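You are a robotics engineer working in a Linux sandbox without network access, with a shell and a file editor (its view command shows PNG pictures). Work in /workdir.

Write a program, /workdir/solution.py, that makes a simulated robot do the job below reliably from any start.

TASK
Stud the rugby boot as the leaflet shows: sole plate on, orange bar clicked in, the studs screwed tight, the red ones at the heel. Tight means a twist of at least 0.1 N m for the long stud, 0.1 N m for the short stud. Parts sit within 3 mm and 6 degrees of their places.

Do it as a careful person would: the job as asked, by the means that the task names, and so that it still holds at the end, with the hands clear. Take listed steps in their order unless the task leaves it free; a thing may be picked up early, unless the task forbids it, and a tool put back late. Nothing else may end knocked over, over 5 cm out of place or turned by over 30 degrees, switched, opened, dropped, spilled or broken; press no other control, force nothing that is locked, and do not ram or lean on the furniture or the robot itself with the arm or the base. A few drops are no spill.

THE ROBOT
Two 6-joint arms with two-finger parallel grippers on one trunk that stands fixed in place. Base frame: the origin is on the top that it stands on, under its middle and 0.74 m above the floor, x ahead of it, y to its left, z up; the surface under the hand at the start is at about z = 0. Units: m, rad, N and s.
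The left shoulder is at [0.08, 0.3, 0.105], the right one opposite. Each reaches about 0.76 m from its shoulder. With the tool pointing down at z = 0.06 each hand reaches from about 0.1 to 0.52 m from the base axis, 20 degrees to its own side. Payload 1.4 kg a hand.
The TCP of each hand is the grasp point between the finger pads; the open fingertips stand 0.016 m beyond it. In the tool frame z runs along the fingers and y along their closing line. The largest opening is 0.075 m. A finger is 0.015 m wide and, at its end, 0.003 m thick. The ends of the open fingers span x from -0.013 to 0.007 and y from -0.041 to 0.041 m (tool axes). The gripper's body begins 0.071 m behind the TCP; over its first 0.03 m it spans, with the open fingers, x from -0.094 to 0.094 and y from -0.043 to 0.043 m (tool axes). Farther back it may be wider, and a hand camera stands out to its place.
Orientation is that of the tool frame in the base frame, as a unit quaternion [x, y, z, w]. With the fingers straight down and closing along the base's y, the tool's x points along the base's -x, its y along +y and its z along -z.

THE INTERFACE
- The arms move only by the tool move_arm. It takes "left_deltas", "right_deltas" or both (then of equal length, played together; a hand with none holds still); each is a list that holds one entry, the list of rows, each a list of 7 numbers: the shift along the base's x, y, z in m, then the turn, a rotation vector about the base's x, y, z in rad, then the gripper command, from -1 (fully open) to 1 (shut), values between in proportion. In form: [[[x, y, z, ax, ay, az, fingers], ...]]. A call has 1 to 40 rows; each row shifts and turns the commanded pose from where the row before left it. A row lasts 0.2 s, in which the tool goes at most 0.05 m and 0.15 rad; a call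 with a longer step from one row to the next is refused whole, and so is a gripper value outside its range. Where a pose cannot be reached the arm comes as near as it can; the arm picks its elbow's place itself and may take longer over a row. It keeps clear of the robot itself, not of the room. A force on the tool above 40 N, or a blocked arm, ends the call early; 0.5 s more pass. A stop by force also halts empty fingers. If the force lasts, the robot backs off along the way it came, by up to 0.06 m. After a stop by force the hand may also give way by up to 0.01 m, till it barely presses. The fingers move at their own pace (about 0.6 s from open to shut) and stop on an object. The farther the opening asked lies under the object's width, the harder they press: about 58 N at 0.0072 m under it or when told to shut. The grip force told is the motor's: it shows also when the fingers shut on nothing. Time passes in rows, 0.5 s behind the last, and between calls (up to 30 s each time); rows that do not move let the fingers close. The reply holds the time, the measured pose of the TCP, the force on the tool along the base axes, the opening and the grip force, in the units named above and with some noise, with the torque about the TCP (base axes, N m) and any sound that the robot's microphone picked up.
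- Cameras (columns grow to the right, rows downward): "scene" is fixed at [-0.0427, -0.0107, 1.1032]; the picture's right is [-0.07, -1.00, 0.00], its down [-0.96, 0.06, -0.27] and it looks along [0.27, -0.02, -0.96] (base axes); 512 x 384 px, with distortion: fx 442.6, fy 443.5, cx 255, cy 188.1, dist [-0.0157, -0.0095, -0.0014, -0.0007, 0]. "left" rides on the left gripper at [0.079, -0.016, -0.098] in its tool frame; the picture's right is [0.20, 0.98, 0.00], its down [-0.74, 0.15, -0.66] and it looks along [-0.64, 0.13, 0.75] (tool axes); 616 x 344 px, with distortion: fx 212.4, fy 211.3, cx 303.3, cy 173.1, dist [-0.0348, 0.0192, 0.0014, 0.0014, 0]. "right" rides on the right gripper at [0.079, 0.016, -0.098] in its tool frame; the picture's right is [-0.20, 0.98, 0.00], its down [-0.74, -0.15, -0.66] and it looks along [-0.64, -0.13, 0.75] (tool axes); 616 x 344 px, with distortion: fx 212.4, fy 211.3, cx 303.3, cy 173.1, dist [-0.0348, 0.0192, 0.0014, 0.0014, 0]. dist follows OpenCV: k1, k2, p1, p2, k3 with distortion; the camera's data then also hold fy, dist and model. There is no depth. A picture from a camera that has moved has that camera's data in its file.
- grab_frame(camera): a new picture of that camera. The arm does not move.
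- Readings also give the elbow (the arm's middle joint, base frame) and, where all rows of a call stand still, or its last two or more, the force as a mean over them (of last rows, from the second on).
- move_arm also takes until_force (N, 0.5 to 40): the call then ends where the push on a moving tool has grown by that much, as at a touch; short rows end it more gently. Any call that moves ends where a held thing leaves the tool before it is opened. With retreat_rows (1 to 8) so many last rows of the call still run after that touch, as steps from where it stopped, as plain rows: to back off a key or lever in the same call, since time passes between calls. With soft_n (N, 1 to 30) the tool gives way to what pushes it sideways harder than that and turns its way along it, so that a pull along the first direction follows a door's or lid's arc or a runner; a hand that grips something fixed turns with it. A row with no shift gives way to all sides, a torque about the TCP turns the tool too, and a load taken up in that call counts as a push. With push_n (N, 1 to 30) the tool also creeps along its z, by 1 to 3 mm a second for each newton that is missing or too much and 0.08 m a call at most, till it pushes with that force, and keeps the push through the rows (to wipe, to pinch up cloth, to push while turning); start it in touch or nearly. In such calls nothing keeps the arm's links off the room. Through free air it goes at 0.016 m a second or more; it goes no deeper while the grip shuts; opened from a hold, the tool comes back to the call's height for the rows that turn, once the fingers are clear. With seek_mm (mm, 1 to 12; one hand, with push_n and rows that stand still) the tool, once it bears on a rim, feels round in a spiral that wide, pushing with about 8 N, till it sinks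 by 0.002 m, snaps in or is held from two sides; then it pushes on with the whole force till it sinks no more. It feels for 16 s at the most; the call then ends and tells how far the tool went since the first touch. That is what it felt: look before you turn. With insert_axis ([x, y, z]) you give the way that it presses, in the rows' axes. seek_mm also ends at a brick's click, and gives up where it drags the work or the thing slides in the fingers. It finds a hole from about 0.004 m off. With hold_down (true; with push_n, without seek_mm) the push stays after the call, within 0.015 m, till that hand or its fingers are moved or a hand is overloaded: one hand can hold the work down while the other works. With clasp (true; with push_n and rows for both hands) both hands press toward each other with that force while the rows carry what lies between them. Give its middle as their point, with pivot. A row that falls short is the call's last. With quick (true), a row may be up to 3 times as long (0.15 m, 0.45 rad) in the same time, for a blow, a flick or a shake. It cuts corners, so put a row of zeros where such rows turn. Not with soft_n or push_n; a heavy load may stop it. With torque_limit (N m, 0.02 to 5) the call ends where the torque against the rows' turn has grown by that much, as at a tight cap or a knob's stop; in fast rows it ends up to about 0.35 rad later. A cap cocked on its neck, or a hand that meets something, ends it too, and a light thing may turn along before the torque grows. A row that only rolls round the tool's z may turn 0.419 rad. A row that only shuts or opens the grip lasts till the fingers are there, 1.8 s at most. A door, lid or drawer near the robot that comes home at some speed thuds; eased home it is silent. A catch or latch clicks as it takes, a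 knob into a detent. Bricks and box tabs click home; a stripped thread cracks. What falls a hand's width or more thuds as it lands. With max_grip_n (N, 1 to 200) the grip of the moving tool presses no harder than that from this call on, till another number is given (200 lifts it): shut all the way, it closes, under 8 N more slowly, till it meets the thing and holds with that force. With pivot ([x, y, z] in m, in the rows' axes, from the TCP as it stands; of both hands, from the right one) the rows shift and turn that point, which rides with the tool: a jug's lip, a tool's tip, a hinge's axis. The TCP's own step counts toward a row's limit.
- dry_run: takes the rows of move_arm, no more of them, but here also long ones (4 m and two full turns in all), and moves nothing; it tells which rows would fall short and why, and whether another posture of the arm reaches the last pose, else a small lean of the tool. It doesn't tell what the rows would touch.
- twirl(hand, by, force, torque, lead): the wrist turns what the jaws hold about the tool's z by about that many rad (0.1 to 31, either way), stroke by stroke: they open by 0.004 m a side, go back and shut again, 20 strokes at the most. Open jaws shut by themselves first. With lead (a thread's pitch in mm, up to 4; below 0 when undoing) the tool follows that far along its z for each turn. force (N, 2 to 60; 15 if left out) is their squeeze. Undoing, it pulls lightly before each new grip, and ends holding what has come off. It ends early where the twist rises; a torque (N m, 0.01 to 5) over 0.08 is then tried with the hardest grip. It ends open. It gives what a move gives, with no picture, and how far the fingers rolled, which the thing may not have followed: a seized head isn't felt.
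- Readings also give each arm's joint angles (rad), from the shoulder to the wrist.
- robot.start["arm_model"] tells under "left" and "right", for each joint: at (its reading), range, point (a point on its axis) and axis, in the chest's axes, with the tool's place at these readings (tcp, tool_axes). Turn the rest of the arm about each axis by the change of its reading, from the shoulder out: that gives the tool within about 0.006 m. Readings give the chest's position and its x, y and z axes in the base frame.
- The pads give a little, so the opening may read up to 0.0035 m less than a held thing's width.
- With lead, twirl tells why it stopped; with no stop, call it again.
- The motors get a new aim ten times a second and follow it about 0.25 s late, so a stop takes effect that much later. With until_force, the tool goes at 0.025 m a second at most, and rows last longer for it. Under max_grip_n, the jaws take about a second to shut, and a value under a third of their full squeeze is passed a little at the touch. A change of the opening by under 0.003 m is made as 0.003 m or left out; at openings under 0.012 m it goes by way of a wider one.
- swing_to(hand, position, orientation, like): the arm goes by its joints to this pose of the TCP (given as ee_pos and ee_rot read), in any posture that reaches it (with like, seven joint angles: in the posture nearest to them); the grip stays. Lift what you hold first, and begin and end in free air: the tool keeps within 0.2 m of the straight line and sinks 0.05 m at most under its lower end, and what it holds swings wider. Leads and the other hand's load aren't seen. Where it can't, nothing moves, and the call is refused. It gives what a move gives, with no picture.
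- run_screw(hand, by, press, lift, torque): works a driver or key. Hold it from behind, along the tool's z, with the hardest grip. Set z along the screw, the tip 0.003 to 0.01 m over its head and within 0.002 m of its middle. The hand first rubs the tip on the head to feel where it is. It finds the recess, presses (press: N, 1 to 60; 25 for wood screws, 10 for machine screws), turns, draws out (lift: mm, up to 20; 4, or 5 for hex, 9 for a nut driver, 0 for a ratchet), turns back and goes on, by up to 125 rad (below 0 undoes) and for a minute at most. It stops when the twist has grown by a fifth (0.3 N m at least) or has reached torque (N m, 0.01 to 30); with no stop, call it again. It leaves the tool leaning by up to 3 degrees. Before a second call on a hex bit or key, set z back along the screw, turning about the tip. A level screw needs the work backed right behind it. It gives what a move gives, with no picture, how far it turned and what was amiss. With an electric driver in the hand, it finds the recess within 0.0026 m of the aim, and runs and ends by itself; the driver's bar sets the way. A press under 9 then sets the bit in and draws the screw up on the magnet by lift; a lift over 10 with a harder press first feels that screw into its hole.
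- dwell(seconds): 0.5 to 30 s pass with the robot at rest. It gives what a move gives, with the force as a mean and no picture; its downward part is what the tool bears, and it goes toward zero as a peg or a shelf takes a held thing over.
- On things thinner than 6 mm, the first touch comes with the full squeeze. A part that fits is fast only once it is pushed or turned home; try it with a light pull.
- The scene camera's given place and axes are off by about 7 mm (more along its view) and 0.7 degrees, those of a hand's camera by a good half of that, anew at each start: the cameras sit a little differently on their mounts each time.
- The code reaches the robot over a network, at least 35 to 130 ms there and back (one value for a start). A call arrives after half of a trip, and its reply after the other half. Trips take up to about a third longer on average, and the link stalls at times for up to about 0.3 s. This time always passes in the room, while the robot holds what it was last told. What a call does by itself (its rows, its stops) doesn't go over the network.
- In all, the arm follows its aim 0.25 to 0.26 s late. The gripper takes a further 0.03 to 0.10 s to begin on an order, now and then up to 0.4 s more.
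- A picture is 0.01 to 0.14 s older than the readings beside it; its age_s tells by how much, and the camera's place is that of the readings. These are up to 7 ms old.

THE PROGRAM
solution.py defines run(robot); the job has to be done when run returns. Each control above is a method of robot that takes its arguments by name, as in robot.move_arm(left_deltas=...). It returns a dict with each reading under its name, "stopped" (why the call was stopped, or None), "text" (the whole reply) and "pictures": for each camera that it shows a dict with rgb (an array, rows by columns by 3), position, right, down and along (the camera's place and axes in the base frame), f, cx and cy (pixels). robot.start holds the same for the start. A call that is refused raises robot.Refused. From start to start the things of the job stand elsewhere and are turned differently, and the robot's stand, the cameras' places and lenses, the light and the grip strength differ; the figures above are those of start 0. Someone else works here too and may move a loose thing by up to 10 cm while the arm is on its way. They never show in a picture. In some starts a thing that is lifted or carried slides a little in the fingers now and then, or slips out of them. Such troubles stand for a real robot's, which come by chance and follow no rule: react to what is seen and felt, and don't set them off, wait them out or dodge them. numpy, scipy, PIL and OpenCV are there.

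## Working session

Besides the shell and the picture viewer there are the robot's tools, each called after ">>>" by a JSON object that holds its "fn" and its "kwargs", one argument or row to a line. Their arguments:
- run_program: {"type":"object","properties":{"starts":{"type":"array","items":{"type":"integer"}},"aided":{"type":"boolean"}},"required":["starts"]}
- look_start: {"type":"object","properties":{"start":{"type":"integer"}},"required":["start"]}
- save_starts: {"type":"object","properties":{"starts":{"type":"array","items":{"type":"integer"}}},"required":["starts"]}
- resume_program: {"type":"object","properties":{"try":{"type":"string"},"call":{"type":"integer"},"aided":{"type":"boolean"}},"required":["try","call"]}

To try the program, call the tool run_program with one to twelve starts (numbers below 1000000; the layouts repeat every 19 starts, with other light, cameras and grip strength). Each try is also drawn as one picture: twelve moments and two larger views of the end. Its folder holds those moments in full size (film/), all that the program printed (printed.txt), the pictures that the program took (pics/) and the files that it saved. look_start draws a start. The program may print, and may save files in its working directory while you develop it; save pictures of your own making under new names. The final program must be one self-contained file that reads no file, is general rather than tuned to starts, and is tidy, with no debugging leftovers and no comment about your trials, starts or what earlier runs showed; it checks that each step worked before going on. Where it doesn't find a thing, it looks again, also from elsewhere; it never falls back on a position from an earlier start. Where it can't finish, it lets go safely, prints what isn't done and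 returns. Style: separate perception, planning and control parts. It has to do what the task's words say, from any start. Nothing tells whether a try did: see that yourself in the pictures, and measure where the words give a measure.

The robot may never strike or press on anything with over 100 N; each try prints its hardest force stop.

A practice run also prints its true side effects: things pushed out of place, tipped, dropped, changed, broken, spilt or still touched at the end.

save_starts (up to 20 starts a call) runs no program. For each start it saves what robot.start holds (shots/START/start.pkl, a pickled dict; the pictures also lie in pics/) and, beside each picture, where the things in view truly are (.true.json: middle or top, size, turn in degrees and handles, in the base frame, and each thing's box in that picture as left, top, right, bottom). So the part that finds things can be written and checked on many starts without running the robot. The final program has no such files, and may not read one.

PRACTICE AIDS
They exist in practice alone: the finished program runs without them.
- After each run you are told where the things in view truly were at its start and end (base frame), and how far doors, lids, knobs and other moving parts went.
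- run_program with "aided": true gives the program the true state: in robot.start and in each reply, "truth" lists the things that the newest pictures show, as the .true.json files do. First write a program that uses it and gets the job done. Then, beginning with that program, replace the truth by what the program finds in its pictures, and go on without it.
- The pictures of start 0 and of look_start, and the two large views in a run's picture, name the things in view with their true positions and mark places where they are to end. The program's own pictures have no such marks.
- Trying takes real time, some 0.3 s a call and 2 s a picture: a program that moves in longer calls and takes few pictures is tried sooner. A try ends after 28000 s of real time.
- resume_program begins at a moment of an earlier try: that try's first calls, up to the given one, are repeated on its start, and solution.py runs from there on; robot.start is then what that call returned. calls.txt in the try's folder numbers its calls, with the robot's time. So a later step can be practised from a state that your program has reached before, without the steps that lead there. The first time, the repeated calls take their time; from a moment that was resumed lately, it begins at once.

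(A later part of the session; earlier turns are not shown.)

```bash
cd /workdir && cat dev/p6_arm.py dev/p7_scene.py
```

```text
# ======================================================================================
# Control: one arm
# ======================================================================================


REST = np.array([0.7, -0.5, 1.5, 1.3, 0, 0])
MIRROR = {"left": np.ones(6), "right": np.array([-1, 1, 1, 1, -1, -1])}


class Trouble(Exception):
    """A step did not go as planned; it may be tried again."""


class Arm:
    """Moves one arm by joint paths. Its joints are soft and stick, so each aim leads its joint a little."""

    FRICTION = np.array([0.006, 0.014, 0.013, 0.012, 0.011, 0.010])       # rad
    STIFFNESS = np.array([80, 80, 80, 10, 5, 5])                           # N m / rad
    SCATTER = np.array([0.002, 0, 0.002, 0.002, 0.002, 0.002])             # rad, of where a joint comes to rest
    MOUNTS = {"left": (0.07864, -0.0162, -0.0977, -0.6, -0.4881, 1.3049),
              "right": (0.07864, 0.0162, -0.0977, -0.515, -0.6322, 1.6907)}

    def __init__(self, robot, hand):
        self.robot, self.hand, self.rest = robot, hand, REST * MIRROR[hand]
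        self.chain = Chain(robot.start["arm_model"][hand], np.array(robot.start["chest position"]))
        self.calibration = Calibration(self.chain, twist(np.array(self.MOUNTS[hand])))
        self.friction, self.offset = self.FRICTION.copy(), np.zeros(6)
        self.q, self.lag, self.snaps = None, np.zeros(6), 0
        self.read(robot.start)
        self.aim, self.load = self.q.copy(), ()
        self.open(self.opening)

    def read(self, reply):
        self.angles = reply[self.hand + "_joint angles"]
        q = (np.array(self.angles)[self.chain.JOINTS] - self.chain.zero) * self.chain.sign
        J = self.chain.jacobian(q)[:3]
        miss = reply[self.hand + "_ee_pos"] - self.chain.forward(q)[:3, 3]
        q = q + J.T @ np.linalg.solve(J @ J.T + 0.35 ** 2 * np.eye(3), miss)
        if self.q is not None:
            self.lag = np.clip(self.lag + (abs(q - self.q) > 0.0012) * (q - self.q) / 0.003, -1, 1)
        self.q, self.opening, self.twist = q, reply[self.hand + "_opening"], reply[self.hand + "_wrist_torque"][2]

    @property
    def tool(self):
        return self.calibration.tool(self.q, self.lag)

    def facing(self):
        """A yaw at which the fingers face the flats of the stud that they grip."""
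        return yaw_of(self.tool) + np.pi / 6 * (self.opening > ON_CORNERS)

    def shape(self, opening=None, load=None):
        opening = max(self.opening, FULL_OPENING * (1 - self.fingers) / 2) if opening is None else opening
        return Shape(self.calibration, opening, self.load if load is None else load)

    def motors(self, T):
        return self.calibration.motors(T)

    def look(self):
        picture = self.robot.grab_frame(camera=self.hand)["pictures"][self.hand]
        return View(picture, self.calibration, self.q, self.lag, self.opening)

    def rows_to(self, aim):
        """The rows that take the arm from its last aim to a new one."""
        A, B = self.chain.forward(np.array([self.aim, aim]))
        step = np.r_[B[:3, 3] - A[:3, 3], rotvec(B[:3, :3] @ A[:3, :3].T)] * (aim != self.aim).any()
        count = int(max(1, np.ceil(norm(step[:3]) / 0.049), np.ceil(norm(step[3:]) / 0.148)))
        self.aim = aim
        return [[*map(float, step / count), self.fingers]] * count

    def send(self, rows, **options):
        """Have the robot play rows. Returns why it stopped early, or None."""
        try:
            reply = self.robot.move_arm(**{self.hand + "_deltas": [rows]}, **options)
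        except self.robot.Refused as refusal:
            self.halt()
            raise Trouble(str(refusal)) from refusal
        self.read(reply)
        self.snaps += "snap" in reply["text"]
        stopped = reply["stopped"]
        if "out of reach" in reply["text"]:
            if norm(np.subtract(*self.chain.forward(np.array([self.q, self.aim])))[:3, 3]) > 0.012:
                stopped = stopped or "the arm does not reach there"
            self.halt()
        elif stopped:
            self.aim, self.offset = self.q.copy(), np.zeros(6)
        if len(self.load) and (self.opening < 0.008 or "left the tool" in (stopped or "")):
            self.load = ()
            raise Trouble("it slipped from the fingers")
        return stopped

    def play(self, aims, rest=1, **options):
        """Go through joint aims, one a row, and stand still for `rest` rows. Returns why the robot stopped early, or None."""
        aims, stopped = [*aims] + [aims[-1] if len(aims) else self.aim] * rest, None
        while aims and not stopped:
            rows = []
            while aims and len(rows) < 37:
                rows += self.rows_to(aims.pop(0))
            stopped = self.send(rows, **options)
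        return stopped

    def halt(self):
        """Make the pose that the arm has its aim, where the robot has not taken the aim that was sent."""
        T = self.chain.forward(self.q)
        self.aim, self.offset = self.q.copy(), np.zeros(6)
        with contextlib.suppress(self.robot.Refused):
            self.read(self.robot.swing_to(hand=self.hand, position=T[:3, 3].tolist(), like=self.angles,
                                          orientation=Rotation.from_matrix(T[:3, :3]).as_quat().tolist()))

    def leading(self, path):
        """The aims that take the joints along a path, and the way that each joint goes last."""
        aims, reached, way = [], self.q, np.zeros(6)
        for q in path:
            moves = abs(q - reached) > 0.0008
            reached, way = np.where(moves, q, reached), np.where(moves, np.sign(q - reached), way)
            aims.append(reached + self.offset + way * self.friction)
        return np.array(aims), way

    def strain(self, q, force, spot=PINCH, torque=0 * Z):
        """How far beyond q the aims must lie for a spot of the tool to push with this force and torque."""
        lever = self.chain.forward(q)[:3, :3] @ spot
        return self.chain.jacobian(q).T @ np.r_[force, torque + np.cross(lever, force)] / self.STIFFNESS

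    def drive(self, path, touching=False, rest=1, push=None, spot=PINCH, grip=None, **options):
        """Go along a joint path, one point a row, perhaps pushing all the way, or setting the fingers first."""
        if not (self.chain.slack(path) > -0.002).all() and self.chain.slack(path).min() < self.chain.slack(self.q):
            raise Trouble("the arm does not reach there")
        before = self.q
        aims, way = self.leading(path)
        if push is not None:
            aims += [self.strain(q, push, spot) for q in path]
        if grip is not None:
            self.open(grip)
            aims = np.vstack([self.aim, aims])
        stopped = self.play(aims, rest, **options)
        if stopped and not ("torque_limit" in options and "torque" in stopped):
            raise Trouble(stopped)
        if not touching and not stopped and push is None:
            short = np.clip(path[-1] - self.q, -0.015, 0.015) * abs(way)
            short = np.where(abs(self.q - before) < 0.001, way * np.maximum(abs(short), 0.006), short)
            self.offset += 0.35 * short
            self.friction = np.clip(self.friction + 0.25 * short * way, 0.4 * self.FRICTION, 2.5 * self.FRICTION)
        return stopped

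    def joints(self, poses):
        """The joint path that takes the tool through these true poses, backlash and all."""
        path, lag, last = [], self.lag, self.motors(self.tool)
        for q in self.motors(poses):
            lag, last = np.clip(lag + (q - last) / 0.003, -1, 1), q
            path.append(q - self.calibration.values[2] * lag)

    def follow(self, poses, **options):
        return self.drive(self.joints(poses), **options)

    def line(self, T, step=0.012, spot=PINCH, **options):
        return self.follow(between(self.tool, T, step, spot), **options)

    def rise(self, height, step=0.012):
        """Go straight up, or as nearly so as the joints allow."""
        path = self.joints(between(self.tool, shifted(self.tool, height * Z), step))
        if np.isnan(path).any() or (path[:, 2] + self.chain.crank).min() < 0.15:
            self.lower(-height, step=step)
        else:
            self.drive(np.clip(path, self.chain.low + 0.02, self.chain.high - 0.02))

    def travel(self, goal, obstacles, step=0.035):
        """Go to a joint vector by a free path. Fingers that are to narrow do so first, to need less room."""
        if not len(self.load) and self.opening > FULL_OPENING * (1 - self.fingers) / 2 + 0.01:
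            self.play([])
        corners = find_path(self.shape(), self.q, goal, obstacles)
        if corners is None:
            raise Trouble("no free path")
        self.drive(paced(self.chain, [self.q, *corners], step), rest=2)

    def open(self, opening):
        """Have the fingers go to this opening during the next move."""
        self.fingers = float(np.clip(1 - 2 * opening / FULL_OPENING, -1, 1))

    def grip(self, opening):
        """Set the fingers now, with all their strength."""
        self.open(opening)
        self.play([], max_grip_n=200)

    def slopes(self, spots):
        """How spots of the tool shift with each joint."""
        axis, point, T = self.chain.axes(self.q)
        return np.cross(axis, apply(T, spots)[:, None] - point).transpose(0, 2, 1)

    def landing(self, T, spots):
        """What spots of the tool will miss their places in pose T by, once the shoulder has lowered them to that
        height; and the shoulder's turn for it."""
        miss, slope = apply(self.tool, spots) - apply(T, spots), self.slopes(spots)[..., 1]
        turn = -miss[:, 2].mean() / slope[:, 2].mean()
        return miss + turn * slope, turn

    def correct(self, T, spots, gap):
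        """Make ready to land in pose T from `gap` above it. A joint cannot be set finely, so few joints move."""
        miss, turn = self.landing(T, spots)
        weights, slopes = np.array([1, 1, 0.4]) / np.sqrt(len(spots)), self.slopes(spots)
        J = np.vstack([(slopes * weights[:, None]).reshape(-1, 6), 0.02 * self.chain.jacobian(self.q)[3:]])
        wanted = np.r_[-(miss * weights).ravel(), 0.02 * rotvec(T[:3, :3] @ self.tool[:3, :3].T)]
        best, least = np.zeros(6), np.inf
        for moved in itertools.product((0, 1), (1,), (0, 1), (0, 1), (0, 1), (0, 1)):
            step = np.linalg.solve((J * moved).T @ (J * moved) + 1e-4 * np.eye(6), (J * moved).T @ wanted)
            scatter = self.SCATTER * moved * (1 + (step * self.lag < 0) * [1, 0, 0.3, 0.3, 0.3, 0.3] + (abs(step) < 0.003))
            cost = norm(J @ step - wanted) ** 2 + ((J * scatter) ** 2).sum()
            if cost < least:
                best, least = step, cost
        best[1] += turn + gap / slopes[:, 2, 1].mean()
        best[1] *= abs(best[1]) > 0.003
        best -= self.calibration.values[2] * (np.sign(best) - self.lag) * (abs(best) > 0.001)
        self.drive((self.q + best)[None])

    def settle(self, T, spots, gap, tolerance, tries=5):
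        """Hover so that the tool will land in pose T within a tolerance; returns the miss."""
        for k in range(tries + 1):
            miss = norm(self.landing(T, spots)[0] * (1, 1, 0.4)).max()
            height = (apply(self.tool, spots) - apply(T, spots))[:, 2].mean()
            if k == tries or (miss < tolerance and abs(height - gap) < 0.003):
                return miss
            self.correct(T, spots, gap)

    def lower(self, depth, spot=PINCH, step=0.003, **options):
        """Lower a spot of the tool, or raise it, with the shoulder alone."""
        turn = -depth / self.slopes([spot])[0, 2, 1]
        count = int(np.ceil(abs(depth) / step))
        self.drive(self.q + np.outer(np.arange(1, count + 1) / count, turn * np.eye(6)[1]), touching=True, **options)

    def sink(self, T):
        """Lower the fingertips till they are no higher than in pose T, or something stops them."""
        for extra in (0, 0.001, 0.002, 0.003):
            left = (apply(self.tool, PINCH) - apply(T, PINCH))[2]
            if left > 0.0004:
                self.lower(left + extra * (left < 0.004))

    def bear(self, force, spot=PINCH, torque=0 * Z):
        """Push on what the tool touches or holds, then ease off. Returns its pose under that load."""
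        q = self.q
        strain = self.strain(q, force, spot, torque)
        self.play([q + self.offset + share * (strain + self.friction * np.tanh(strain / 0.004)) for share in (0.5, 1)], 2)
        loaded = self.tool
        self.play([q + self.offset])
        return loaded

    def press(self, spot, most):
        """Press down harder and harder with a spot of the tool, till something snaps."""
        q, trim, snaps, start = self.q, np.zeros(6), self.snaps, apply(self.tool, spot)
        for force in np.arange(4, most, 3):
            strain = self.strain(q, -force * Z, spot)
            stopped = self.play([q + self.offset + strain + trim + self.friction * np.tanh(strain / 0.004)])
            if self.snaps > snaps or stopped or norm(apply(self.tool, spot) - start) > 0.012:
                break
            trim += 0.5 * (q - self.q) * [1, 0, 1, 1, 1, 1]
        note("pressed", force / 1000, self.snaps > snaps, trim, apply(self.tool, spot) - start)
        self.play([self.aim + share * (q + self.offset - self.aim) for share in (0.4, 0.8, 1)])

# ======================================================================================
# Perception: the scene
# ======================================================================================

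WIDE = np.array([0.02] * 3 + [0.08] * 3)
NARROW = np.array([0.004] * 3 + [0.02] * 3)


def box_corners(box):
    return apply(box.T, box.half * [(x, y, z) for x in (-1, 1) for y in (-1, 1) for z in (-1, 1)])


class Scene:
    """What is known of the room, from the hands' pictures."""

    def __init__(self, robot, arms):
        self.robot, self.arms, self.overhead = robot, arms, FixedCamera(robot.start["pictures"]["scene"])
        self.map = Map([arm.calibration for arm in arms] + [self.overhead])
        self.things, self.in_sight = {}, set()
        self.spots, self.hints = ({kind: [] for kind in PIECES} for _ in range(2))
        self.fixtures = {"robot": [MAST, *FOOT, *CLAMPS], "rest": [], "board": [], "fittings": []}

    def frame(self, name):
        return self.things[name].T

    def covered(self):
        """Whether the plate lies on the boot."""
        return "plate" in self.things and self.frame("plate")[2, 3] > 0.1

    def furniture(self):
        """Boxes round the large things, by name."""
        boxes = dict(self.fixtures)
        for name, thing in self.things.items():
            boxes[name] = [Box(thing.T, low, high) for low, high in BULK.get(name, ())]
        return boxes

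    def look(self, arm=None):
        """A picture of an arm's camera, or of the scene camera, with the robot in it marked as unseen."""
        if arm is None:
            view = View(self.robot.grab_frame(camera="scene")["pictures"]["scene"], self.overhead)
        else:
            view = arm.look()
            if view.opening > FULL_OPENING - 0.001:
                self.see_fingers(view)
            view = view.past_hand()
        for other in self.arms:
            if other is not arm:
                shape = other.shape()
                view.hide_balls(shape.balls(other.q[None])[0], shape.radii + 0.01)
        return view

    def see_fingers(self, view):
        edges, M = finger_edges(FULL_OPENING), inv(view.calibration.lens())
        known = sum(s.thing is None and s.calibration is view.calibration for s in self.map.sightings)
        shifts = [(0, 0)] if known > 1 else [(x, y) for x in (-0.004, 0, 0.004) for y in (-0.004, 0, 0.004)]
        fits = [track(view, edges, shifted(M, (x, y, 0)), [0.005] * 3 + [0.012] * 3, (7, 4, 2, 1.5)) for x, y in shifts]
        fit = max(fits, key=lambda fit: fit.matched)
        if fit.share > 0.7 and known < 5:
            self.map.add(view, fit)
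            self.map.adjust(1)

    def unobstructed(self, view, name):
        """The view without what hides a thing, or the table."""
        hiding = {"leaflet": ("boot",), "table": ("boot", "leaflet", "plate", *self.fixtures)}.get(name, ("boot", "leaflet"))
        if name == "boot" or (name == "plate" and self.covered()):
            hiding = ("fittings",)
        boxes, to_camera = self.furniture(), inv(view.camera)
        return view.without([apply(to_camera, box_corners(box)) for key in hiding for box in boxes.get(key, ())])

    def follow(self, view, name, spread=NARROW):
        """Fit a known thing near its place; a good fit goes into the map. None if too little of it is in sight."""
        M, enough = inv(view.camera) @ self.frame(name), KINDS[name].enough
        fit = track(self.unobstructed(view, name), KINDS[name].model, M, spread)
        if fit.share < 0.6 or fit.matched < enough:
            return False if fit.share < 0.45 and fit.seen > enough else None
        self.map.add(view, fit, self.things[name])
        return True

    def refresh(self, view, empty=True):
        """Take in a picture. It calibrates the arm, and shows where loose things are now."""
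        self.in_sight = set()
        for name in ("plate", "holder") if self.covered() else ("boot", "plate", "holder"):
            seen = self.follow(view, name) if name in self.things else None
            if seen or (seen is False and empty and name != "boot" and self.discover([view], name, moved=True)):
                self.in_sight.add(name)
        self.map.adjust()

    def loosen(self, name):
        """From now on a thing that may have been touched counts as a new one."""
        if name in self.things:
            old = self.things[name]
            self.things[name] = Thing(name, old.T, KINDS[name].spread, old.rough)

    def discover(self, views, name, moved=False):
        """Search whole pictures for a thing. It counts as a new one unless it is about where it was."""
        kind, seen = KINDS[name], [self.unobstructed(view, name) for view in views]
        best, most = None, 1.3 * kind.enough
        for guess in search(seen, kind, 3):
            fits = [(view, track(view, kind.model, inv(view.camera) @ guess, WIDE, (8, 5, 3, 2, 1.5))) for view in seen]
            fits = [(view, fit) for view, fit in fits if fit.share > 0.7 and fit.matched > 0.5 * kind.enough
                    and kind.stands(view.camera @ fit.M)]
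            if sum(fit.matched for _, fit in fits) > most:
                best, most = fits, sum(fit.matched for _, fit in fits)
        if best is None:
            return False
        view, fit = max(best, key=lambda pair: pair[1].matched)
        T, known = view.camera @ fit.M, self.things.get(name)
        if known is None or norm(known.T[:3, 3] - T[:3, 3]) > (0.004 if moved else 0.08):
            place = T @ inv(kind.rest)
            rest = flat_pose(*place[:2, 3], heading(place[:, 0])) @ kind.rest
            self.things[name] = Thing(name, rest, kind.spread, kind.rough)
            if moved and name == "plate":
                self.place_plate(T)
        for view, fit in best:
            if self.frame(name)[:3, 0] @ T[:3, 0] < 0:
                fit = track(view, kind.model, fit.M @ pose(rotation=rot(np.pi * Z)), NARROW)
            self.map.add(view, fit, self.things[name])
        return True

    def take_in(self, views):
        """Find the large things in the first pictures of the room."""
        missed = []
        for view in views:
            for name in ("boot", "plate", "holder"):
                if (name in self.things and self.follow(view, name)) or self.discover([view], name):
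                    self.map.adjust()
                else:
                    missed.append((view, name))
        for name in KINDS:
            if name not in self.things and self.discover(views, name):
                self.map.adjust()
        for view, name in missed:
            if name in self.things:
                self.follow(view, name)
        self.map.adjust()
        if "plate" in self.things:
            self.fixtures["rest"] = [Box(self.frame("plate"), *ends) for ends in PLATE_REST]
        if "boot" in self.things:
            self.fixtures["board"] = [Box(self.frame("boot"), *BACKBOARD)]
            self.chart(views)

    def take_in_again(self, views):
        """Find the loose things afresh."""
        for name in ("plate", "holder"):
            if not (name in self.things and any([self.follow(view, name) for view in views])):
                self.discover(views, name, moved=True)
        self.map.adjust()
        self.chart(views)

    def ground(self, points):
        """The height of the table, or of the holder, under points."""
        if "holder" not in self.things:
            return 0 * points[..., 2]
        return HOLDER_TOP * (abs(apply(inv(self.frame("holder")), points)[..., :2]) < HOLDER_HALF).all(-1)

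    def on_bench(self, points, margin=0.0):
        return (abs(apply(inv(self.frame("boot")), points)[..., :2]) < BENCH_HALF - margin).all(-1)

    def spots_in(self, views, area=WORK_AREA):
        points = plan_grid(area)
        points[..., 2] = self.ground(points) + 0.012
        return find_spots([self.unobstructed(view, "table") for view in views], points)

    def chart(self, views):
        """Note from an overview where small parts clearly are, and where they might be."""
        sighted = {sighting.calibration for sighting in self.map.sightings}
        for kind, spots in self.spots_in([view for view in views if view.calibration in sighted]).items():
            spots = [(point, clear) for point, clear in spots if self.on_bench(point) and point[0] > 0]
            self.spots[kind] = [point for point, clear in spots if clear > 0.2]
            self.hints[kind] = [point for point, clear in spots if clear <= 0.2][:4]

    def places(self, kind):
        """Points where things of a kind are thought to be, the first to be taken first."""
        if kind == "plate":
            return [self.frame(kind)[:3, 3]] if kind in self.things else []
        return list(self.spots[kind])

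    def forget(self, kind, point):
        """A thing is not in this place, or no longer."""
        if kind == "plate":
            self.things.pop(kind, None)
        else:
            self.spots[kind] = [spot for spot in self.spots[kind] if norm((spot - point)[:2]) > PIECES[kind].radius + 0.004]
            self.loosen("holder")

    def remember(self, kind, point, first=True):
        """A small part is in this place; it is to be taken first, or last."""
        if kind in PIECES:
            self.forget(kind, point)
            self.spots[kind].insert(0 if first else len(self.spots[kind]), point)

    def inspect(self, view, kind, point, earlier=None):
        """The thing of this kind near a point, or None. An earlier sight of it helps to tell how it lies,
        and how far off it is when the camera is low."""
        if kind == "plate":
            T = self.frame(kind)
            return Part(kind, T, apply(T, GRIP_POINTS[kind] * (1, 1, 0))[2] - PLATE_THICKNESS) if kind in self.in_sight else None
        piece = PIECES[kind]
        if earlier is None:
            near = [spot for spot, _ in self.spots_in([view], point[:2, None] + (-0.12, 0.12))[kind] if norm((spot - point)[:2]) < 0.02]
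            point = near[0] if near else point
        ground = float(self.ground(point))
        rests = [(piece.lying(tilt, roll), doubt) for tilt, roll, doubt in piece.attitudes]
        rests += [] if kind == "bar" else [(pose(), 0 if ground else 99)]
        part = locate(view, kind, point, ground, rests, 0.35 * piece.radius + 0.004, earlier.evidence if earlier else 0)
        if earlier is None:
            return part if part.score > piece.enough else None
        sight = part.middle - view.camera[:3, 3]
        ahead, trust = direction(heading(sight)), 1 / (1 + (0.5 * norm(sight[:2]) / sight[2]) ** 2)
        part.T = shifted(part.T, (1 - trust) * ((earlier.middle - part.middle) @ ahead) * ahead)
        return part if part.score > 0.65 * piece.enough else None

    def plate_in_hand(self, view, held):
        """The plate's pose in the tool frame, from the one it had when gripped; None if it isn't seen."""
        to_lens, pivot = inv(view.calibration.lens()), apply(held, GRIP_POINTS["plate"])
        guesses = [turned(held @ pose(x * X), pitch * Y, pivot) for x in (0, -0.008, 0.008) for pitch in np.arange(-5, 6) * 0.06]
        fits = [track(view, KINDS["plate"].model, to_lens @ guess, (0.004, 0.002, 0.003, 0.03, 0.06, 0.05), (8, 5, 3, 2, 1.5))
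                for guess in guesses]
        fit = max(fits, key=lambda fit: fit.matched)
        self.score = fit.share
        return inv(to_lens) @ fit.M if fit.share > 0.55 else None

    def part_in_hand(self, views, kind, held):
        """A small part's pose in the tool frame. It keeps its place in these pictures, and what lies behind it does not."""
        piece, views, to_lens = PIECES[kind], [view.bare() for view in views], inv(views[0].calibration.lens())
        view, middle = views[-1], apply(held, piece.middle)
        model = Placed(piece.model, flat_pose(0, 0, np.pi / 6 * (kind != "bar" and view.opening > ON_CORNERS)))
        pitches, slides = np.arange(-12, 13) * 0.04, np.repeat(np.arange(-20, 21) * 0.7, 3)
        poses = [to_lens @ turned(held, pitch * Y, middle) for pitch in pitches]
        shifts = np.c_[0.2 * np.sign(to_lens[0, 0]) * slides + np.resize([-1, 0, 1], len(slides)), -slides]
        scores = scan(views, model, poses, shifts) - piece.enough * (0.6 * abs(pitches)[:, None] + 0.015 * abs(slides))
        k, j = np.unravel_index(scores.argmax(), scores.shape)
        centre = apply(to_lens, middle)
        ray = view.rays(view.project(centre) + shifts[j])[0]
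        guess = shifted(poses[k], ray * norm(centre) / norm(ray) - centre)
        fit = track(view, model, guess, (0.0005, 0.0005, 0.0005, 0.01, 0.03, 0.02), (1.5, 1.5))
        self.score = scores[k, j]
        return inv(to_lens) @ fit.M if scores[k, j] > 0.35 * piece.enough else held

    def place_plate(self, T):
        self.things["plate"] = Thing("plate", T, (0.01, 0.01, 0.005, 0.05, 0.05, 0.1))

    def fitted(self, kind, T):
        corners = PIECES[kind].model.corners
        self.fixtures["fittings"].append(Box(T, corners.min(0).clip((-1, -1, 0)), corners.max(0)))
```

```bash
cd /workdir && cat dev/p9_grips.py dev/p1_plan.py
```

```text
# ======================================================================================
# Planning: where to look from, how to grip and where to put down
# ======================================================================================

LEANS = np.radians(np.arange(-35, 85, 5))
YAWS = np.radians(np.arange(0, 360, 10))
OPENINGS = {"plate": 0.025, "bar": 0.032, "long": 0.032, "short": 0.032}
STROKE_OPENING = 0.028
# Where the fingertips reach on the plate and on the bar, and how high above a stud's seat or the table.
GRIP_POINTS = {"plate": MM * np.array([-37, -1.1, -4.5]), "bar": MM * np.array([0, 0, 7.5])}
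RAILS = np.outer([-0.0145, 0.0145], Y)          # beside the slot; only there has the plate two parallel faces
TIP_HEIGHT = 0.0022
STROKE_HEIGHT = 0.0038          # lower, they are wedged between stud and plate; higher, they slide off the hex
STUD_PINCH = 0.008 * Z
ENTERED = SHANK - 0.002          # height of a stud's seat over the plate when its thread begins to catch
CATCH, STROKE = np.radians(40), np.radians(60)
GOOD_EASE = 0.45


@dataclass
class Move:
    """How an arm takes a thing, and the tool's pose where it leaves it: in its seat, or on the table on the way."""
    arm: object
    take: np.ndarray
    opening: float
    leave: np.ndarray
    merit: float
    final: bool = True


@dataclass
class Screwing:
    """A stud in its hole: a yaw at which the fingers face its flats, how far they have turned it, and how often missed it."""
    kind: str
    hole: np.ndarray
    flats: float
    turned: float = 0.0
    misses: int = 0

    @property
    def height(self):
        return max(ENTERED - PITCH * self.turned / (2 * np.pi), 0)

    def tool(self, centre, yaw, lean):
        return pinching(centre + (STROKE_HEIGHT + 0.5 * self.height) * Z, tool_axes(yaw, lean))

    def facing(self, yaw):
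        """The yaw that faces two flats and leaves most of a stroke that may begin at `yaw`."""
        return yaw + 0.1 - (yaw + 0.1 - self.flats) % STROKE


def yaw_of(tool):
    return heading(np.cross(tool[:3, 1], Z))


def footing(part):
    """A frame at the point that the fingertips reach when they grip a thing, with x along the thing."""
    if part.kind == "plate":
        return part.T @ pose(GRIP_POINTS["plate"])
    if part.kind == "bar":
        point = apply(part.T, GRIP_POINTS[part.kind])
        return flat_pose(*point[:2], heading(part.T[:, 0]), point[2])
    if part.on_end:
        return pose(part.T[:3, 3] + TIP_HEIGHT * Z)
    return flat_pose(*apply(part.T, STUD_PINCH)[:2], heading(part.T[:, 2]), part.ground + TIP_HEIGHT)


def worst_in_turn(ease, turn):
    """For each of YAWS (last axis), the least ease on a clockwise turn from it."""
    return np.min([np.roll(ease, k, axis=-1) for k in range(round(turn / YAWS[1]) + 1)], axis=0)


def takes(part, direct=True):
    """Tool poses that grip a thing, with their openings and awkwardness. Only `direct` ones can seat it."""
    leans, usual = LEANS[LEANS < 0.9], OPENINGS[part.kind]
    ways = [(point, yaw, 0, usual, 0) for point in (RAILS if part.kind == "plate" else [0 * Z])
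            for yaw in ((0, np.pi) if part.kind in GRIP_POINTS else (0,))]
    if part.kind == "plate" and not direct:
        ways += [((a + b) / 2 - GRIP_POINTS["plate"] * (1, 1, 0), heading(a - b) + side, 0, norm(a - b) - 0.003, 0.6)
                 for a, b in (HOLES[[2, 4]], HOLES[[3, 5]]) for side in (-np.pi / 2, np.pi / 2)]
    elif part.kind == "bar" and not direct:
        ways = [(slide * X + (0.013 * abs(roll) - 0.005) * Z, yaw + skew, roll, usual, 8 * abs(slide) + abs(roll) + abs(skew))
                for slide in (0, -0.02, 0.02) for yaw in (0, np.pi) for skew in (0, -0.25, 0.25) for roll in (0, -0.2, 0.2)]
    elif part.kind in STUD_LENGTH and part.on_end:
        ways, leans = [(0 * Z, yaw, 0, usual, 0) for yaw in YAWS], LEANS[abs(LEANS - 0.57) < 0.14]
    elif not direct:
        ways = [(0.015 * abs(roll) * Z - 0.002 * X + slide * direction(yaw), yaw, roll, usual + 0.008 * (abs(np.sin(yaw)) > 0.6),
                 0.2 * abs(np.sin(yaw)) + 0.3 * abs(np.sin(2 * yaw)) + abs(roll) + 30 * abs(slide))
                for yaw in np.radians(np.arange(0, 360, 15)) for roll in 0.15 * np.arange(-2, 3) for slide in (0, -0.004, 0.004)]
    found = [(footing(part) @ pinching(point, rot(roll * direction(yaw)) @ tool_axes(yaw, lean)), opening, awkward)
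             for point, yaw, roll, opening, awkward in ways for lean in leans]
    return [np.array(column) for column in zip(*found)]


def rightings(part, toward=1):
    """Like `takes`, for an upset thing; and with each grip the pose that tips the thing most of a quarter turn back."""
    point, found = apply(part.T, 0.004 * Z), []
    for yaw in heading(part.T[:, 0]) + np.array([-np.pi / 2, np.pi / 2]) if part.kind == "bar" else YAWS:
        for leans in itertools.permutations((-0.5, -0.35, 0.7, 0.85), 2):
            take, hold = (at(point, tool_axes(yaw, lean)) for lean in leans)
            take = shifted(take, max(part.ground + TIP_HEIGHT - lowest(take), 0) * Z)
            tipped = hold @ inv(take) @ part.T
            floor = min(apply(tipped, PIECES[part.kind].model.corners)[:, 2].min(), lowest(hold) - TIP_HEIGHT)
            if toward * (tipped[2, 2] - part.T[2, 2]) > 0.6:
                found.append((take, 0.072 if part.kind == "bar" else OPENINGS[part.kind], 1.35 - abs(leans[0] - leans[1]),
                              shifted(hold, (part.ground - floor) * Z)))
    return [np.array(column) for column in zip(*found)]


def varied(tools, merit, count):
    """The indices of the best of some poses, without those that are turned much like a better one."""
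    chosen, merit = [], merit.copy()
    while len(chosen) < count and merit.max() > 0:
        chosen.append(merit.argmax())
        merit[(tools[:, :3, :3] * tools[chosen[-1], :3, :3]).sum((1, 2)) > 1 + 2 * np.cos(0.16)] = 0
    return chosen


class Planner:
    def __init__(self, scene):
        self.scene, self.arms, self.failed = scene, scene.arms, []

    def obstacles(self, arm, part=None, resting=False):
        """All that an arm must keep clear of, but for one thing. The other arm may be taken as `resting`."""
        boxes = [box for name, own in self.scene.furniture().items() if not (part and name == part.kind) for box in own]
        other = next(other for other in self.arms if other is not arm)
        shape, q = other.shape(), other.rest if resting else other.q
        foot = [top - depth * Z for top in (other.chain.base, other.chain.frames(q)[0][0]) for depth in (0, 0.025, 0.05)]
        centres, radii = [*shape.balls(q[None])[0], *foot], [*(shape.radii + 0.01), *[0.053] * len(foot)]
        for kind, spots in self.scene.spots.items():
            for point in spots:
                if not (part and kind == part.kind and norm((point - part.middle)[:2]) < PIECES[kind].radius):
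                    centres.append(point)
                    radii.append(PIECES[kind].radius)
        return boxes + [Balls(centres, radii)]

    def ease(self, arm, tools, openings, part=None, **options):
        obstacles, openings = self.obstacles(arm, part, True), np.broadcast_to(openings, tools.shape[:-2])
        ease = np.zeros(openings.shape)
        for opening in np.unique(openings):
            ease[openings == opening] = arm.shape(opening, ()).ease(tools[openings == opening], obstacles, **options)
        for move in self.failed:
            apart = norm((tools - move.take)[..., :3, 3]) / 0.04 + norm((tools - move.take)[..., :3, 2]) / 0.3
            ease *= 1 - 0.6 * np.exp(-apart ** 2) * (move.arm is arm)
        return ease

    def viewpoint(self, arm, point, distance, side=None, slant=0.45):
        """Joints that have the camera look at a point, as nearly as may be toward `side` and this far off the
        vertical, with what they cost."""
        lens, obstacles = arm.calibration.lens(), self.obstacles(arm, resting=True)
        spots = [apply(lens, distance * far * np.array([0, -0.3, 0.954])) for far in (1, 1.25, 1.6)]
        poses = np.array([at(point, tool_axes(yaw, lean), spot) for spot in spots for yaw in YAWS[::2] for lean in LEANS[::2]])
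        q = arm.motors(poses)
        easy = (arm.chain.slack(q) > 0.06) & (abs(q[:, 0]) < 1.9)
        poses, q = poses[easy], q[easy]
        if not len(q):
            return None, np.inf
        way = point - (poses @ lens)[:, :3, 3]
        far, way = norm(way), way / norm(way)[:, None]
        sight = point - way[:, None] * np.linspace(0.045, distance, 12)[:, None]
        cost = abs(np.arccos(-way[:, 2]) - slant) + norm((q - arm.q) * JOINT_WEIGHT) + 2 * (far / distance - 1)
        cost += 0 if side is None else 0.5 * abs(wrap(np.arctan2(way[:, 1], way[:, 0]) - side))
        cost += 5 * (np.min([obstacle.distance(sight).min(1) for obstacle in obstacles], axis=0) < 0.012)
        cost[arm.shape(FULL_OPENING, ()).clearance(q, obstacles) < 0.015] = np.inf
        return q[cost.argmin()], cost.min()

    def entries(self, arm, hole):
        """For each of LEANS, the best pose in which to set a stud in a hole and turn it till it catches."""
        tools = np.array([[at(hole + ENTERED * Z + STUD_PINCH, tool_axes(yaw, lean)) for yaw in YAWS] for lean in LEANS])
        ease = worst_in_turn(self.ease(arm, tools, OPENINGS["long"], rises=(0, 0.05)), CATCH)
        ease *= 0.7 + 0.1 * np.maximum(worst_in_turn(ease, YAWS[1]) + np.roll(ease, -1, axis=1), 0)
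        return tools[np.arange(len(LEANS)), ease.argmax(1)], ease.max(1)

    def stroke(self, arm, hole):
        """The yaw and lean at which to begin the strokes that screw a stud down, and their ease."""
        leans = LEANS[abs(LEANS - 0.6) < 0.2]
        tools = np.array([[pinching(hole + STROKE_HEIGHT * Z, tool_axes(yaw, lean)) for yaw in YAWS] for lean in leans])
        ease = worst_in_turn(self.ease(arm, tools, STROKE_OPENING), STROKE + 2 * YAWS[1])
        swing = np.nan_to_num(abs(arm.motors(np.roll(tools, 4, axis=1))[..., 4]))
        i, k = np.unravel_index((ease - 0.3 * swing - abs(leans - 0.55)[:, None]).argmax(), ease.shape)
        return YAWS[k] - YAWS[1], leans[i], ease[i, k]

    def seating(self, arm, part, tools, seat, entries):
        """For grips on a thing, the tool's poses with the thing in its seat, and their merit."""
        if part.kind in GRIP_POINTS:
            seats = [seat, seat @ flat_pose(0, 0, np.pi)][:2 if part.kind == "bar" else 1]
            leaves = np.array([T @ inv(part.T) @ tools for T in seats])
            ease = self.ease(arm, leaves, OPENINGS[part.kind], part if part.kind == "plate" else None, rises=(0, 0.05))
            ease *= 1 - 0.6 * abs(np.arcsin(tools[:, 2, 0]) + 0.45)
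            return leaves[ease.argmax(0), np.arange(len(tools))], ease.max(0)
        axis = part.T[:3, 2] @ tools[:, :3, :3]
        lean = np.arctan2(-axis[:, 0], -axis[:, 2])
        merit = np.interp(lean, LEANS, entries[1], -1, -1) * (1 - 0.6 * abs(lean - 0.55)).clip(0.1)
        return entries[0][abs(lean[:, None] - LEANS).argmin(1)], merit

    def direct(self, arm, parts, seat, entries):
        """For each of several poses of a thing, the best move that takes it straight to its seat."""
        tools, openings, _ = takes(parts[0])
        leaves, merit = self.seating(arm, parts[0], tools, seat, entries)
        keep = merit >= min(0, merit.max())
        tools = np.array([part.T for part in parts])[:, None] @ inv(parts[0].T) @ tools[keep]
        ease = self.ease(arm, tools, openings[keep], parts[0])
        total = np.minimum(ease, merit[keep]) * (0.7 + 0.1 * (ease + merit[keep]).clip(0))
        return [Move(arm, own[k], openings[keep][k], leaves[keep][k], row[k])
                for own, row, k in zip(tools, total, total.argmax(1))]

    def stagings(self, part):
        """The thing as it would lie in free places of the bench, turned in all ways."""
        obstacles, places = self.obstacles(self.arms[0], part, True), []
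        if part.kind == "plate":
            lying, outline = pose(PLATE_THICKNESS * Z), np.c_[PLATE_OUTLINE, np.zeros(len(PLATE_OUTLINE))]
            room, cell, yaws = 0.015, 0.02, YAWS
        else:
            lying, outline = pose((*-part.middle[:2], -part.ground)) @ part.T, np.zeros((1, 3))
            room, cell, yaws = PIECES[part.kind].radius + 0.035, 0.045, YAWS[::3]
        grid = plan_grid(((0.14, 0.65), (-0.495, 0.5)), cell).reshape(-1, 3)
        for yaw in yaws:
            rims = grid[:, None] + apply(flat_pose(0, 0, yaw) @ lying, outline)
            free = (np.min([obstacle.distance(rims) for obstacle in obstacles], axis=0) > room) & self.scene.on_bench(rims, 2 * room)
            places += [Part(part.kind, flat_pose(x, y, yaw) @ lying, 0) for x, y, _ in grid[free.all(1)]]
        return places

    def shift(self, part, places, onward, tools, openings, awkward, holds=None):
        """The best move that takes a thing by one of these grips to one of these places, which have merits of their own."""
        order, holds = np.argsort(-onward)[:600 if part.kind == "plate" else 150], tools if holds is None else holds
        carries, best = np.array([places[i].T for i in order]).reshape(-1, 4, 4) @ inv(part.T), None
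        for arm in self.arms if places else ():
            ease = self.ease(arm, tools, openings, part) * (1 - np.minimum(awkward, 0.8))
            for k in varied(tools, ease, 16):
                leaves = carries @ holds[k]
                merits = np.array([self.ease(arm, leaves, openings[k], part), onward[order], 0 * order + ease[k]])
                merit = 0.1 * merits.min(0) * (3 + merits.sum(0).clip(0) / 2 - 2 * norm((leaves - tools[k])[:, :3, 3]))
                if best is None or merit.max() > best.merit:
                    best = Move(arm, tools[k], openings[k], leaves[merit.argmax()], merit.max(), False)
        return best

    def move(self, part, seat):
        """The best move that brings a thing to its seat, or else to a place from where one does. None if there is none."""
        if part.upset:
            places = self.stagings(part)
            moves = [self.shift(part, places, 1 + 0.01 * np.sin(np.arange(len(places))), *rightings(part))]
        else:
            entries = {arm: None if part.kind in GRIP_POINTS else self.entries(arm, seat[:3, 3]) for arm in self.arms}
            moves = [self.direct(arm, [part], seat, entries[arm])[0] for arm in self.arms]
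            if max(move.merit for move in moves) < GOOD_EASE:
                places = self.stagings(part)
                onward = np.max([[move.merit for move in self.direct(arm, [part] + places, seat, entries[arm])[1:]]
                                 for arm in self.arms], axis=0)
                moves.append(self.shift(part, places, onward, *takes(part, direct=False)))
        return max((move for move in moves if move and move.merit > 0), key=lambda move: move.merit, default=None)


def facing_like(seen, part):
    """A bar is the same either way round; this turns it to face as it did before."""
    if seen.kind == "bar" and seen.T[:3, 0] @ part.T[:3, 0] < 0:
        seen.T = seen.T @ flat_pose(0, 0, np.pi)
    return seen


def centred(held, kind):
    """A thing's pose in the tool frame once the fingers have squared it up between them."""
    point = GRIP_POINTS.get(kind, STUD_PINCH)
    if kind == "plate":
        point = min(point + RAILS, key=lambda rail: abs(apply(held, rail)[1]))
    up = held[:3, 2] * (1, 0, 1)
    if norm(up) < 0.9 or (kind in GRIP_POINTS and abs(held[1, 1]) < 0.9):
        return held
    across = Y * (np.sign(held[1, 1]) if kind in GRIP_POINTS else 1)
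    R = np.column_stack([np.cross(across, up / norm(up)), across, up / norm(up)])
    return at(apply(held, point) * (1, 0, 1), R, point)


def load_balls(kind, held):
    """Balls round a thing in the hand."""
    if kind == "plate":
        centres, radius = np.c_[PLATE_OUTLINE, np.full(len(PLATE_OUTLINE), -0.002)][::2], 0.006
    elif kind == "bar":
        centres, radius = np.array([(x, 0, 0.006) for x in (-0.024, -0.012, 0, 0.012, 0.024)]), 0.009
    else:
        centres, radius = np.outer([0.001, 0.012], Z), 0.01
    return np.c_[apply(held, centres), np.full(len(centres), radius)]


class HoleSearch:
    """Where a hole may lie round its expected place, given the taps that missed it. Its place is least sure
    in the direction in which the camera looks."""

    CATCHES = 0.0011          # how near a tap has to be

    def __init__(self, yaw):
        steps = np.arange(-0.009, 0.0091, 0.00025)
        self.offsets = np.stack(np.meshgrid(steps, steps, [0.0], indexing="ij"), axis=-1)[:, :, 0]
        self.belief = (1 + norm(self.offsets @ rot(yaw * Z) / (0.002, 0.001, 1)) ** 2 / 5) ** -3.5

    def missed(self, offset, surely):
        self.belief *= 1 - surely / (1 + (norm((self.offsets - offset)[..., :2]) / self.CATCHES) ** 6)

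    def likeliest(self):
        chance = cv2.GaussianBlur(self.belief, (0, 0), 2.5)
        return self.offsets[np.unravel_index(chance.argmax(), chance.shape)]
# ======================================================================================
# Planning: room model and paths
# ======================================================================================

FULL_OPENING = 0.075
PINCH = np.array([-0.001, 0, 0.009])      # where the fingertips hold a small thing
TIP_CORNERS = np.array([(0.005, 0, 0.0168), (-0.0073, 0, 0.0118)])
TIP_HEEL = np.array([-0.012, 0, 0.013])     # what meets the table first when the tool leans back
# Balls (x, y, z, radius) in the tool frame; a finger's y counts from its pad.
FINGER_BALLS = np.array([
    (0.004, 0.0015, 0.014, 0.002), (-0.005, 0.0015, 0.0105, 0.002), (0.003, 0.002, 0.003, 0.004),
    (-0.011, 0.002, 0.003, 0.004), (-0.020, 0.003, -0.005, 0.005), (0.002, 0.004, -0.010, 0.006),
    (-0.031, 0.004, -0.016, 0.006), (-0.001, 0.007, -0.025, 0.008), (-0.044, 0.006, -0.029, 0.008),
    (-0.003, 0.010, -0.045, 0.012), (-0.064, 0.009, -0.046, 0.010), (-0.092, 0.011, -0.062, 0.012),
    (-0.020, 0.008, -0.032, 0.011), (-0.035, 0.011, -0.052, 0.014)])
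BODY_BALLS = np.array(
    [(x, y, -0.073, 0.016) for x in (-0.088, -0.06, -0.03, -0.004) for y in (-0.034, 0, 0.034)]
    + [(-0.044, 0, z, 0.035) for z in (-0.105, -0.14, -0.175)] + [(-0.09, 0, -0.098, 0.02)])


class Box:
    def __init__(self, T, low, high):
        low, high = np.array(low, float), np.array(high, float)
        self.T, self.half = T @ pose((low + high) / 2), (high - low) / 2

    def distance(self, points):
        d = np.abs((points - self.T[:3, 3]) @ self.T[:3, :3]) - self.half
        return norm(np.maximum(d, 0)) + np.minimum(d.max(-1), 0)


class Balls:
    def __init__(self, centres, radii):
        self.centres, self.radii = np.reshape(centres, (-1, 3)), np.asarray(radii, float)

    def distance(self, points):
        flat = points.reshape(-1, 3)
        square = (flat ** 2).sum(1)[:, None] - 2 * flat @ self.centres.T + (self.centres ** 2).sum(1)
        return (np.sqrt(np.maximum(square, 0)) - self.radii).min(1).reshape(points.shape[:-1])


MAST = Box(pose(), (-0.1, -0.045, 0), (0.04, 0.045, 1.2))
FOOT = [Box(flat_pose(0, 0, yaw), (-0.051, -0.021, 0), (0.051, 0.021, 0.045)) for yaw in np.arange(4) * np.pi / 4]
CLAMPS = [Box(pose((0.06, y, 0)), (-x, -0.108, 0), (x, 0.108, z)) for y in (-0.3, 0.3) for x, z in ((0.046, 0.02), (0.037, 0.058))]
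GUARD = 0.003          # what the robot keeps between its hand and its body, going by its motors


class Shape:
    """The arm as a set of balls, with its fingers at some opening and with what it carries."""

    def __init__(self, calibration, opening, load=()):
        self.calibration, self.chain, lens = calibration, calibration.chain, calibration.lens()[:3, 3]
        finger = FINGER_BALLS + (0, opening / 2, 0, 0)
        camera = [(lens[0] + 0.008, 1.1 * lens[1], lens[2] - 0.012, 0.018),
                  (0.05, 0.7 * lens[1], -0.117, 0.012), (0.02, 0.4 * lens[1], -0.12, 0.012)]
        self.tool = np.vstack([finger, finger * (1, -1, 1, 1), camera, BODY_BALLS, np.reshape(load, (-1, 4))])
        self.radii = np.r_[self.tool[:, 3], [0.04] * 3, [0.04] * 6, [0.045] * 5]
        self.margins = np.r_[0.001 + 0.06 * norm(self.tool[:, :3] - PINCH), [0.015] * 14]

    def balls(self, q):
        points, neck, T = self.chain.frames(q + self.calibration.bend(q, 0, self.calibration.values))
        shoulder, elbow, knuckle, wrist = (points[:, k, None] for k in range(4))
        tool = self.tool[:, :3] @ T[:, :3, :3].transpose(0, 2, 1) + T[:, None, :3, 3]
        motor = wrist + np.array([0.035, 0.07])[:, None] * neck[:, None, :, 0]
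        up = np.cross(knuckle - elbow, neck[:, None, :, 1]) / self.chain.fore
        share = np.linspace(0, 1, 6)[:, None]
        fore = elbow + share * (knuckle - elbow) + 0.055 * np.minimum(4 * share, 1 - share) * up
        upper = shoulder + share[1:] * (elbow - shoulder)
        return apply(twist(self.calibration.values[4]), np.concatenate([tool, motor, knuckle, fore, upper], axis=1))

    def body_distance(self, q, points):
        """How far points are from the clamps, and from this arm's foot, shoulder and upper arm."""
        base, (shoulder, elbow) = self.chain.base, self.chain.frames(q)[0][:, :2, None].transpose(1, 0, 2, 3)
        limbs = ((base * (1, 1, 0), base, 0.048), (shoulder - 0.04 * Z, shoulder, 0.048), (shoulder, elbow, 0.05))
        distances = [clamp.distance(points) for clamp in CLAMPS]
        for a, b, radius in limbs:
            share = np.clip(((points - a) * (b - a)).sum(-1) / ((b - a) ** 2).sum(-1), 0, 1)
            distances.append(norm(points - a - share[..., None] * (b - a)) - radius)
        return np.min(distances, axis=0)

    def gaps(self, q, obstacles):
        """For each joint vector, each ball's gap to the table, the obstacles and the robot's body."""
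        q, hand = np.atleast_2d(q), len(self.tool)
        balls = self.balls(q)
        gap = np.min([balls[..., 2]] + [obstacle.distance(balls) for obstacle in obstacles], axis=0)
        body = self.body_distance(q, balls[:, :hand + 3])
        near = body.min(1) < 0.07
        T = self.chain.forward(q[near])
        told = self.body_distance(q[near], self.tool[:, :3] @ T[:, :3, :3].transpose(0, 2, 1) + T[:, None, :3, 3])
        body[near, :hand] = np.minimum(body[near, :hand], told - GUARD)
        gap[:, :hand + 3] = np.minimum(gap[:, :hand + 3], body)
        return gap - self.radii

    def clearance(self, q, obstacles):
        return self.gaps(q, obstacles).min(1)

    def ease(self, tools, obstacles, rises=(0, 0.04)):
        """How freely the arm takes these poses and those above them: not at all at 0, with room to spare at 1."""
        q = np.array([self.calibration.motors(pose(rise * Z) @ tools) for rise in rises])
        ease = np.minimum(self.chain.slack(q).min(0) / 0.1, 1.5)
        for level in q:
            hopeful = np.flatnonzero(ease > 0)
            for first in range(0, len(hopeful), 200):
                some = hopeful[first:first + 200]
                ease[some] = np.minimum(ease[some], (self.gaps(level[some], obstacles) / self.margins).min(1))
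        return ease


JOINT_WEIGHT = np.array([0.4, 0.4, 0.35, 0.25, 0.17, 0.1])      # tool travel (m) for one rad


def joint_line(a, b, step=0.012):
    count = max(1, int(np.ceil(norm((b - a) * JOINT_WEIGHT) / step)))
    return a + (b - a) * np.arange(1, count + 1)[:, None] / count


def find_path(shape, start, goal, obstacles, margin=0.02):
    """Corner points of a free joint path (RRT-Connect, then shortened), or None."""
    chain, rng = shape.chain, np.random.default_rng(0)
    ends = np.array([start, goal])
    room = shape.clearance(ends, obstacles) - 0.002

    def free(a, b):
        line = joint_line(a, b)
        needed = (room + 0.25 * norm((line[:, None] - ends) * JOINT_WEIGHT)).min(1)
        ok = shape.clearance(line, obstacles) >= np.minimum(needed, margin)
        return len(line) if ok.all() else int(np.argmin(ok)), line

    def joined(a, b):
        count, line = free(a, b)
        return count == len(line)

    def grow(tree, target):
        near = int(np.argmin(norm((np.array([q for q, _ in tree]) - target) * JOINT_WEIGHT)))
        count, line = free(tree[near][0], target)
        if count:
            tree.append((line[count - 1] if count == len(line) else line[(count - 1) * 2 // 3], near))
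        return count > 0, count == len(line)

    def branch(tree):
        nodes, k = [], len(tree) - 1
        while k is not None:
            nodes.append(tree[k][0])
            k = tree[k][1]
        return nodes

    if joined(start, goal):
        return [goal]
    trees = [[(start, None)], [(goal, None)]]
    for attempt in range(1200):
        spread = np.array([0.2, 0.4, 0.4, 0.4, 0.3, 0.3]) * min(0.5 + attempt / 100, 2)
        sample = start + rng.random() * (goal - start) + rng.normal(size=6) * spread - [0, 0.15, 0.15, 0, 0, 0]
        sample = np.clip(sample, np.maximum(chain.low + 0.04, [-9, -0.9, 0.45, -9, -1.2, -9]),
                         np.minimum(chain.high - 0.04, [9, 9, 9, 9, 1.2, 9]))
        first, second = trees[attempt % 2], trees[1 - attempt % 2]
        if grow(first, sample)[0] and grow(second, first[-1][0])[1]:
            path = branch(trees[0])[::-1] + branch(trees[1])[1:]
            break
    else:
        return None
    for _ in range(40):
        if len(path) < 3:
            break
        i, j = np.sort(rng.choice(len(path) - 1, 2, replace=False))
        a, b = (path[k] + rng.random() * (path[k + 1] - path[k]) for k in (i, j))
        if joined(a, b):
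            path = path[:i + 1] + [a, b] + path[j + 1:]
    corners, k = [], 0
    while k < len(path) - 1:
        k = next((j for j in range(len(path) - 1, k + 1, -1) if joined(path[k], path[j])), k + 1)
        corners.append(path[k])
    return corners


def paced(chain, corners, step):
    """Points along a joint path, a row apart; they come closer at its ends and corners."""
    path = []
    for a, b in zip(corners, corners[1:]):
        T = chain.forward(a + (b - a) * np.linspace(0, 1, 9)[:, None])
        moves = untwist(inv(T[:-1]) @ T[1:])
        rows = 8 * max(norm(moves[:, :3]).max(), norm(moves[:, 3:]).max() * min(0.27, step / 0.1)) / step
        pace = np.r_[0.5, np.ones(max(int(np.ceil(rows - 1.25)), 0)), 0.5, 0.25]
        path += list(a + (b - a) * (np.cumsum(pace) / pace.sum())[:, None])


def at(point, rotation, spot=PINCH):
    """The tool's pose with this rotation that brings `spot` (tool frame) to a point."""
    return pose(np.asarray(point) - rotation @ spot, rotation)


def lowest(tool):
    """The height of the fingertips' lowest point."""
    return apply(tool, [TIP_HEEL, *TIP_CORNERS])[:, 2].min()


def pinching(point, rotation):
    """The tool's pose with the fingertips reaching down to a point and their pinch straight above it."""
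    T = at(point, rotation)
    return shifted(T, (point[2] - apply(T, TIP_CORNERS)[:, 2].min()) * Z)


def between(A, B, step, spot=PINCH):
    """Tool poses from A to B that take `spot` along a straight line."""
    a, b, turn = apply(A, spot), apply(B, spot), rotvec(B[:3, :3] @ A[:3, :3].T)
    count = int(max(1, np.ceil(norm(b - a) / step), np.ceil(norm(turn) / min(6 * step, 0.13))))
    return np.array([at(a + (b - a) * s, rot(turn * s) @ A[:3, :3], spot) for s in np.arange(1, count + 1) / count])
```

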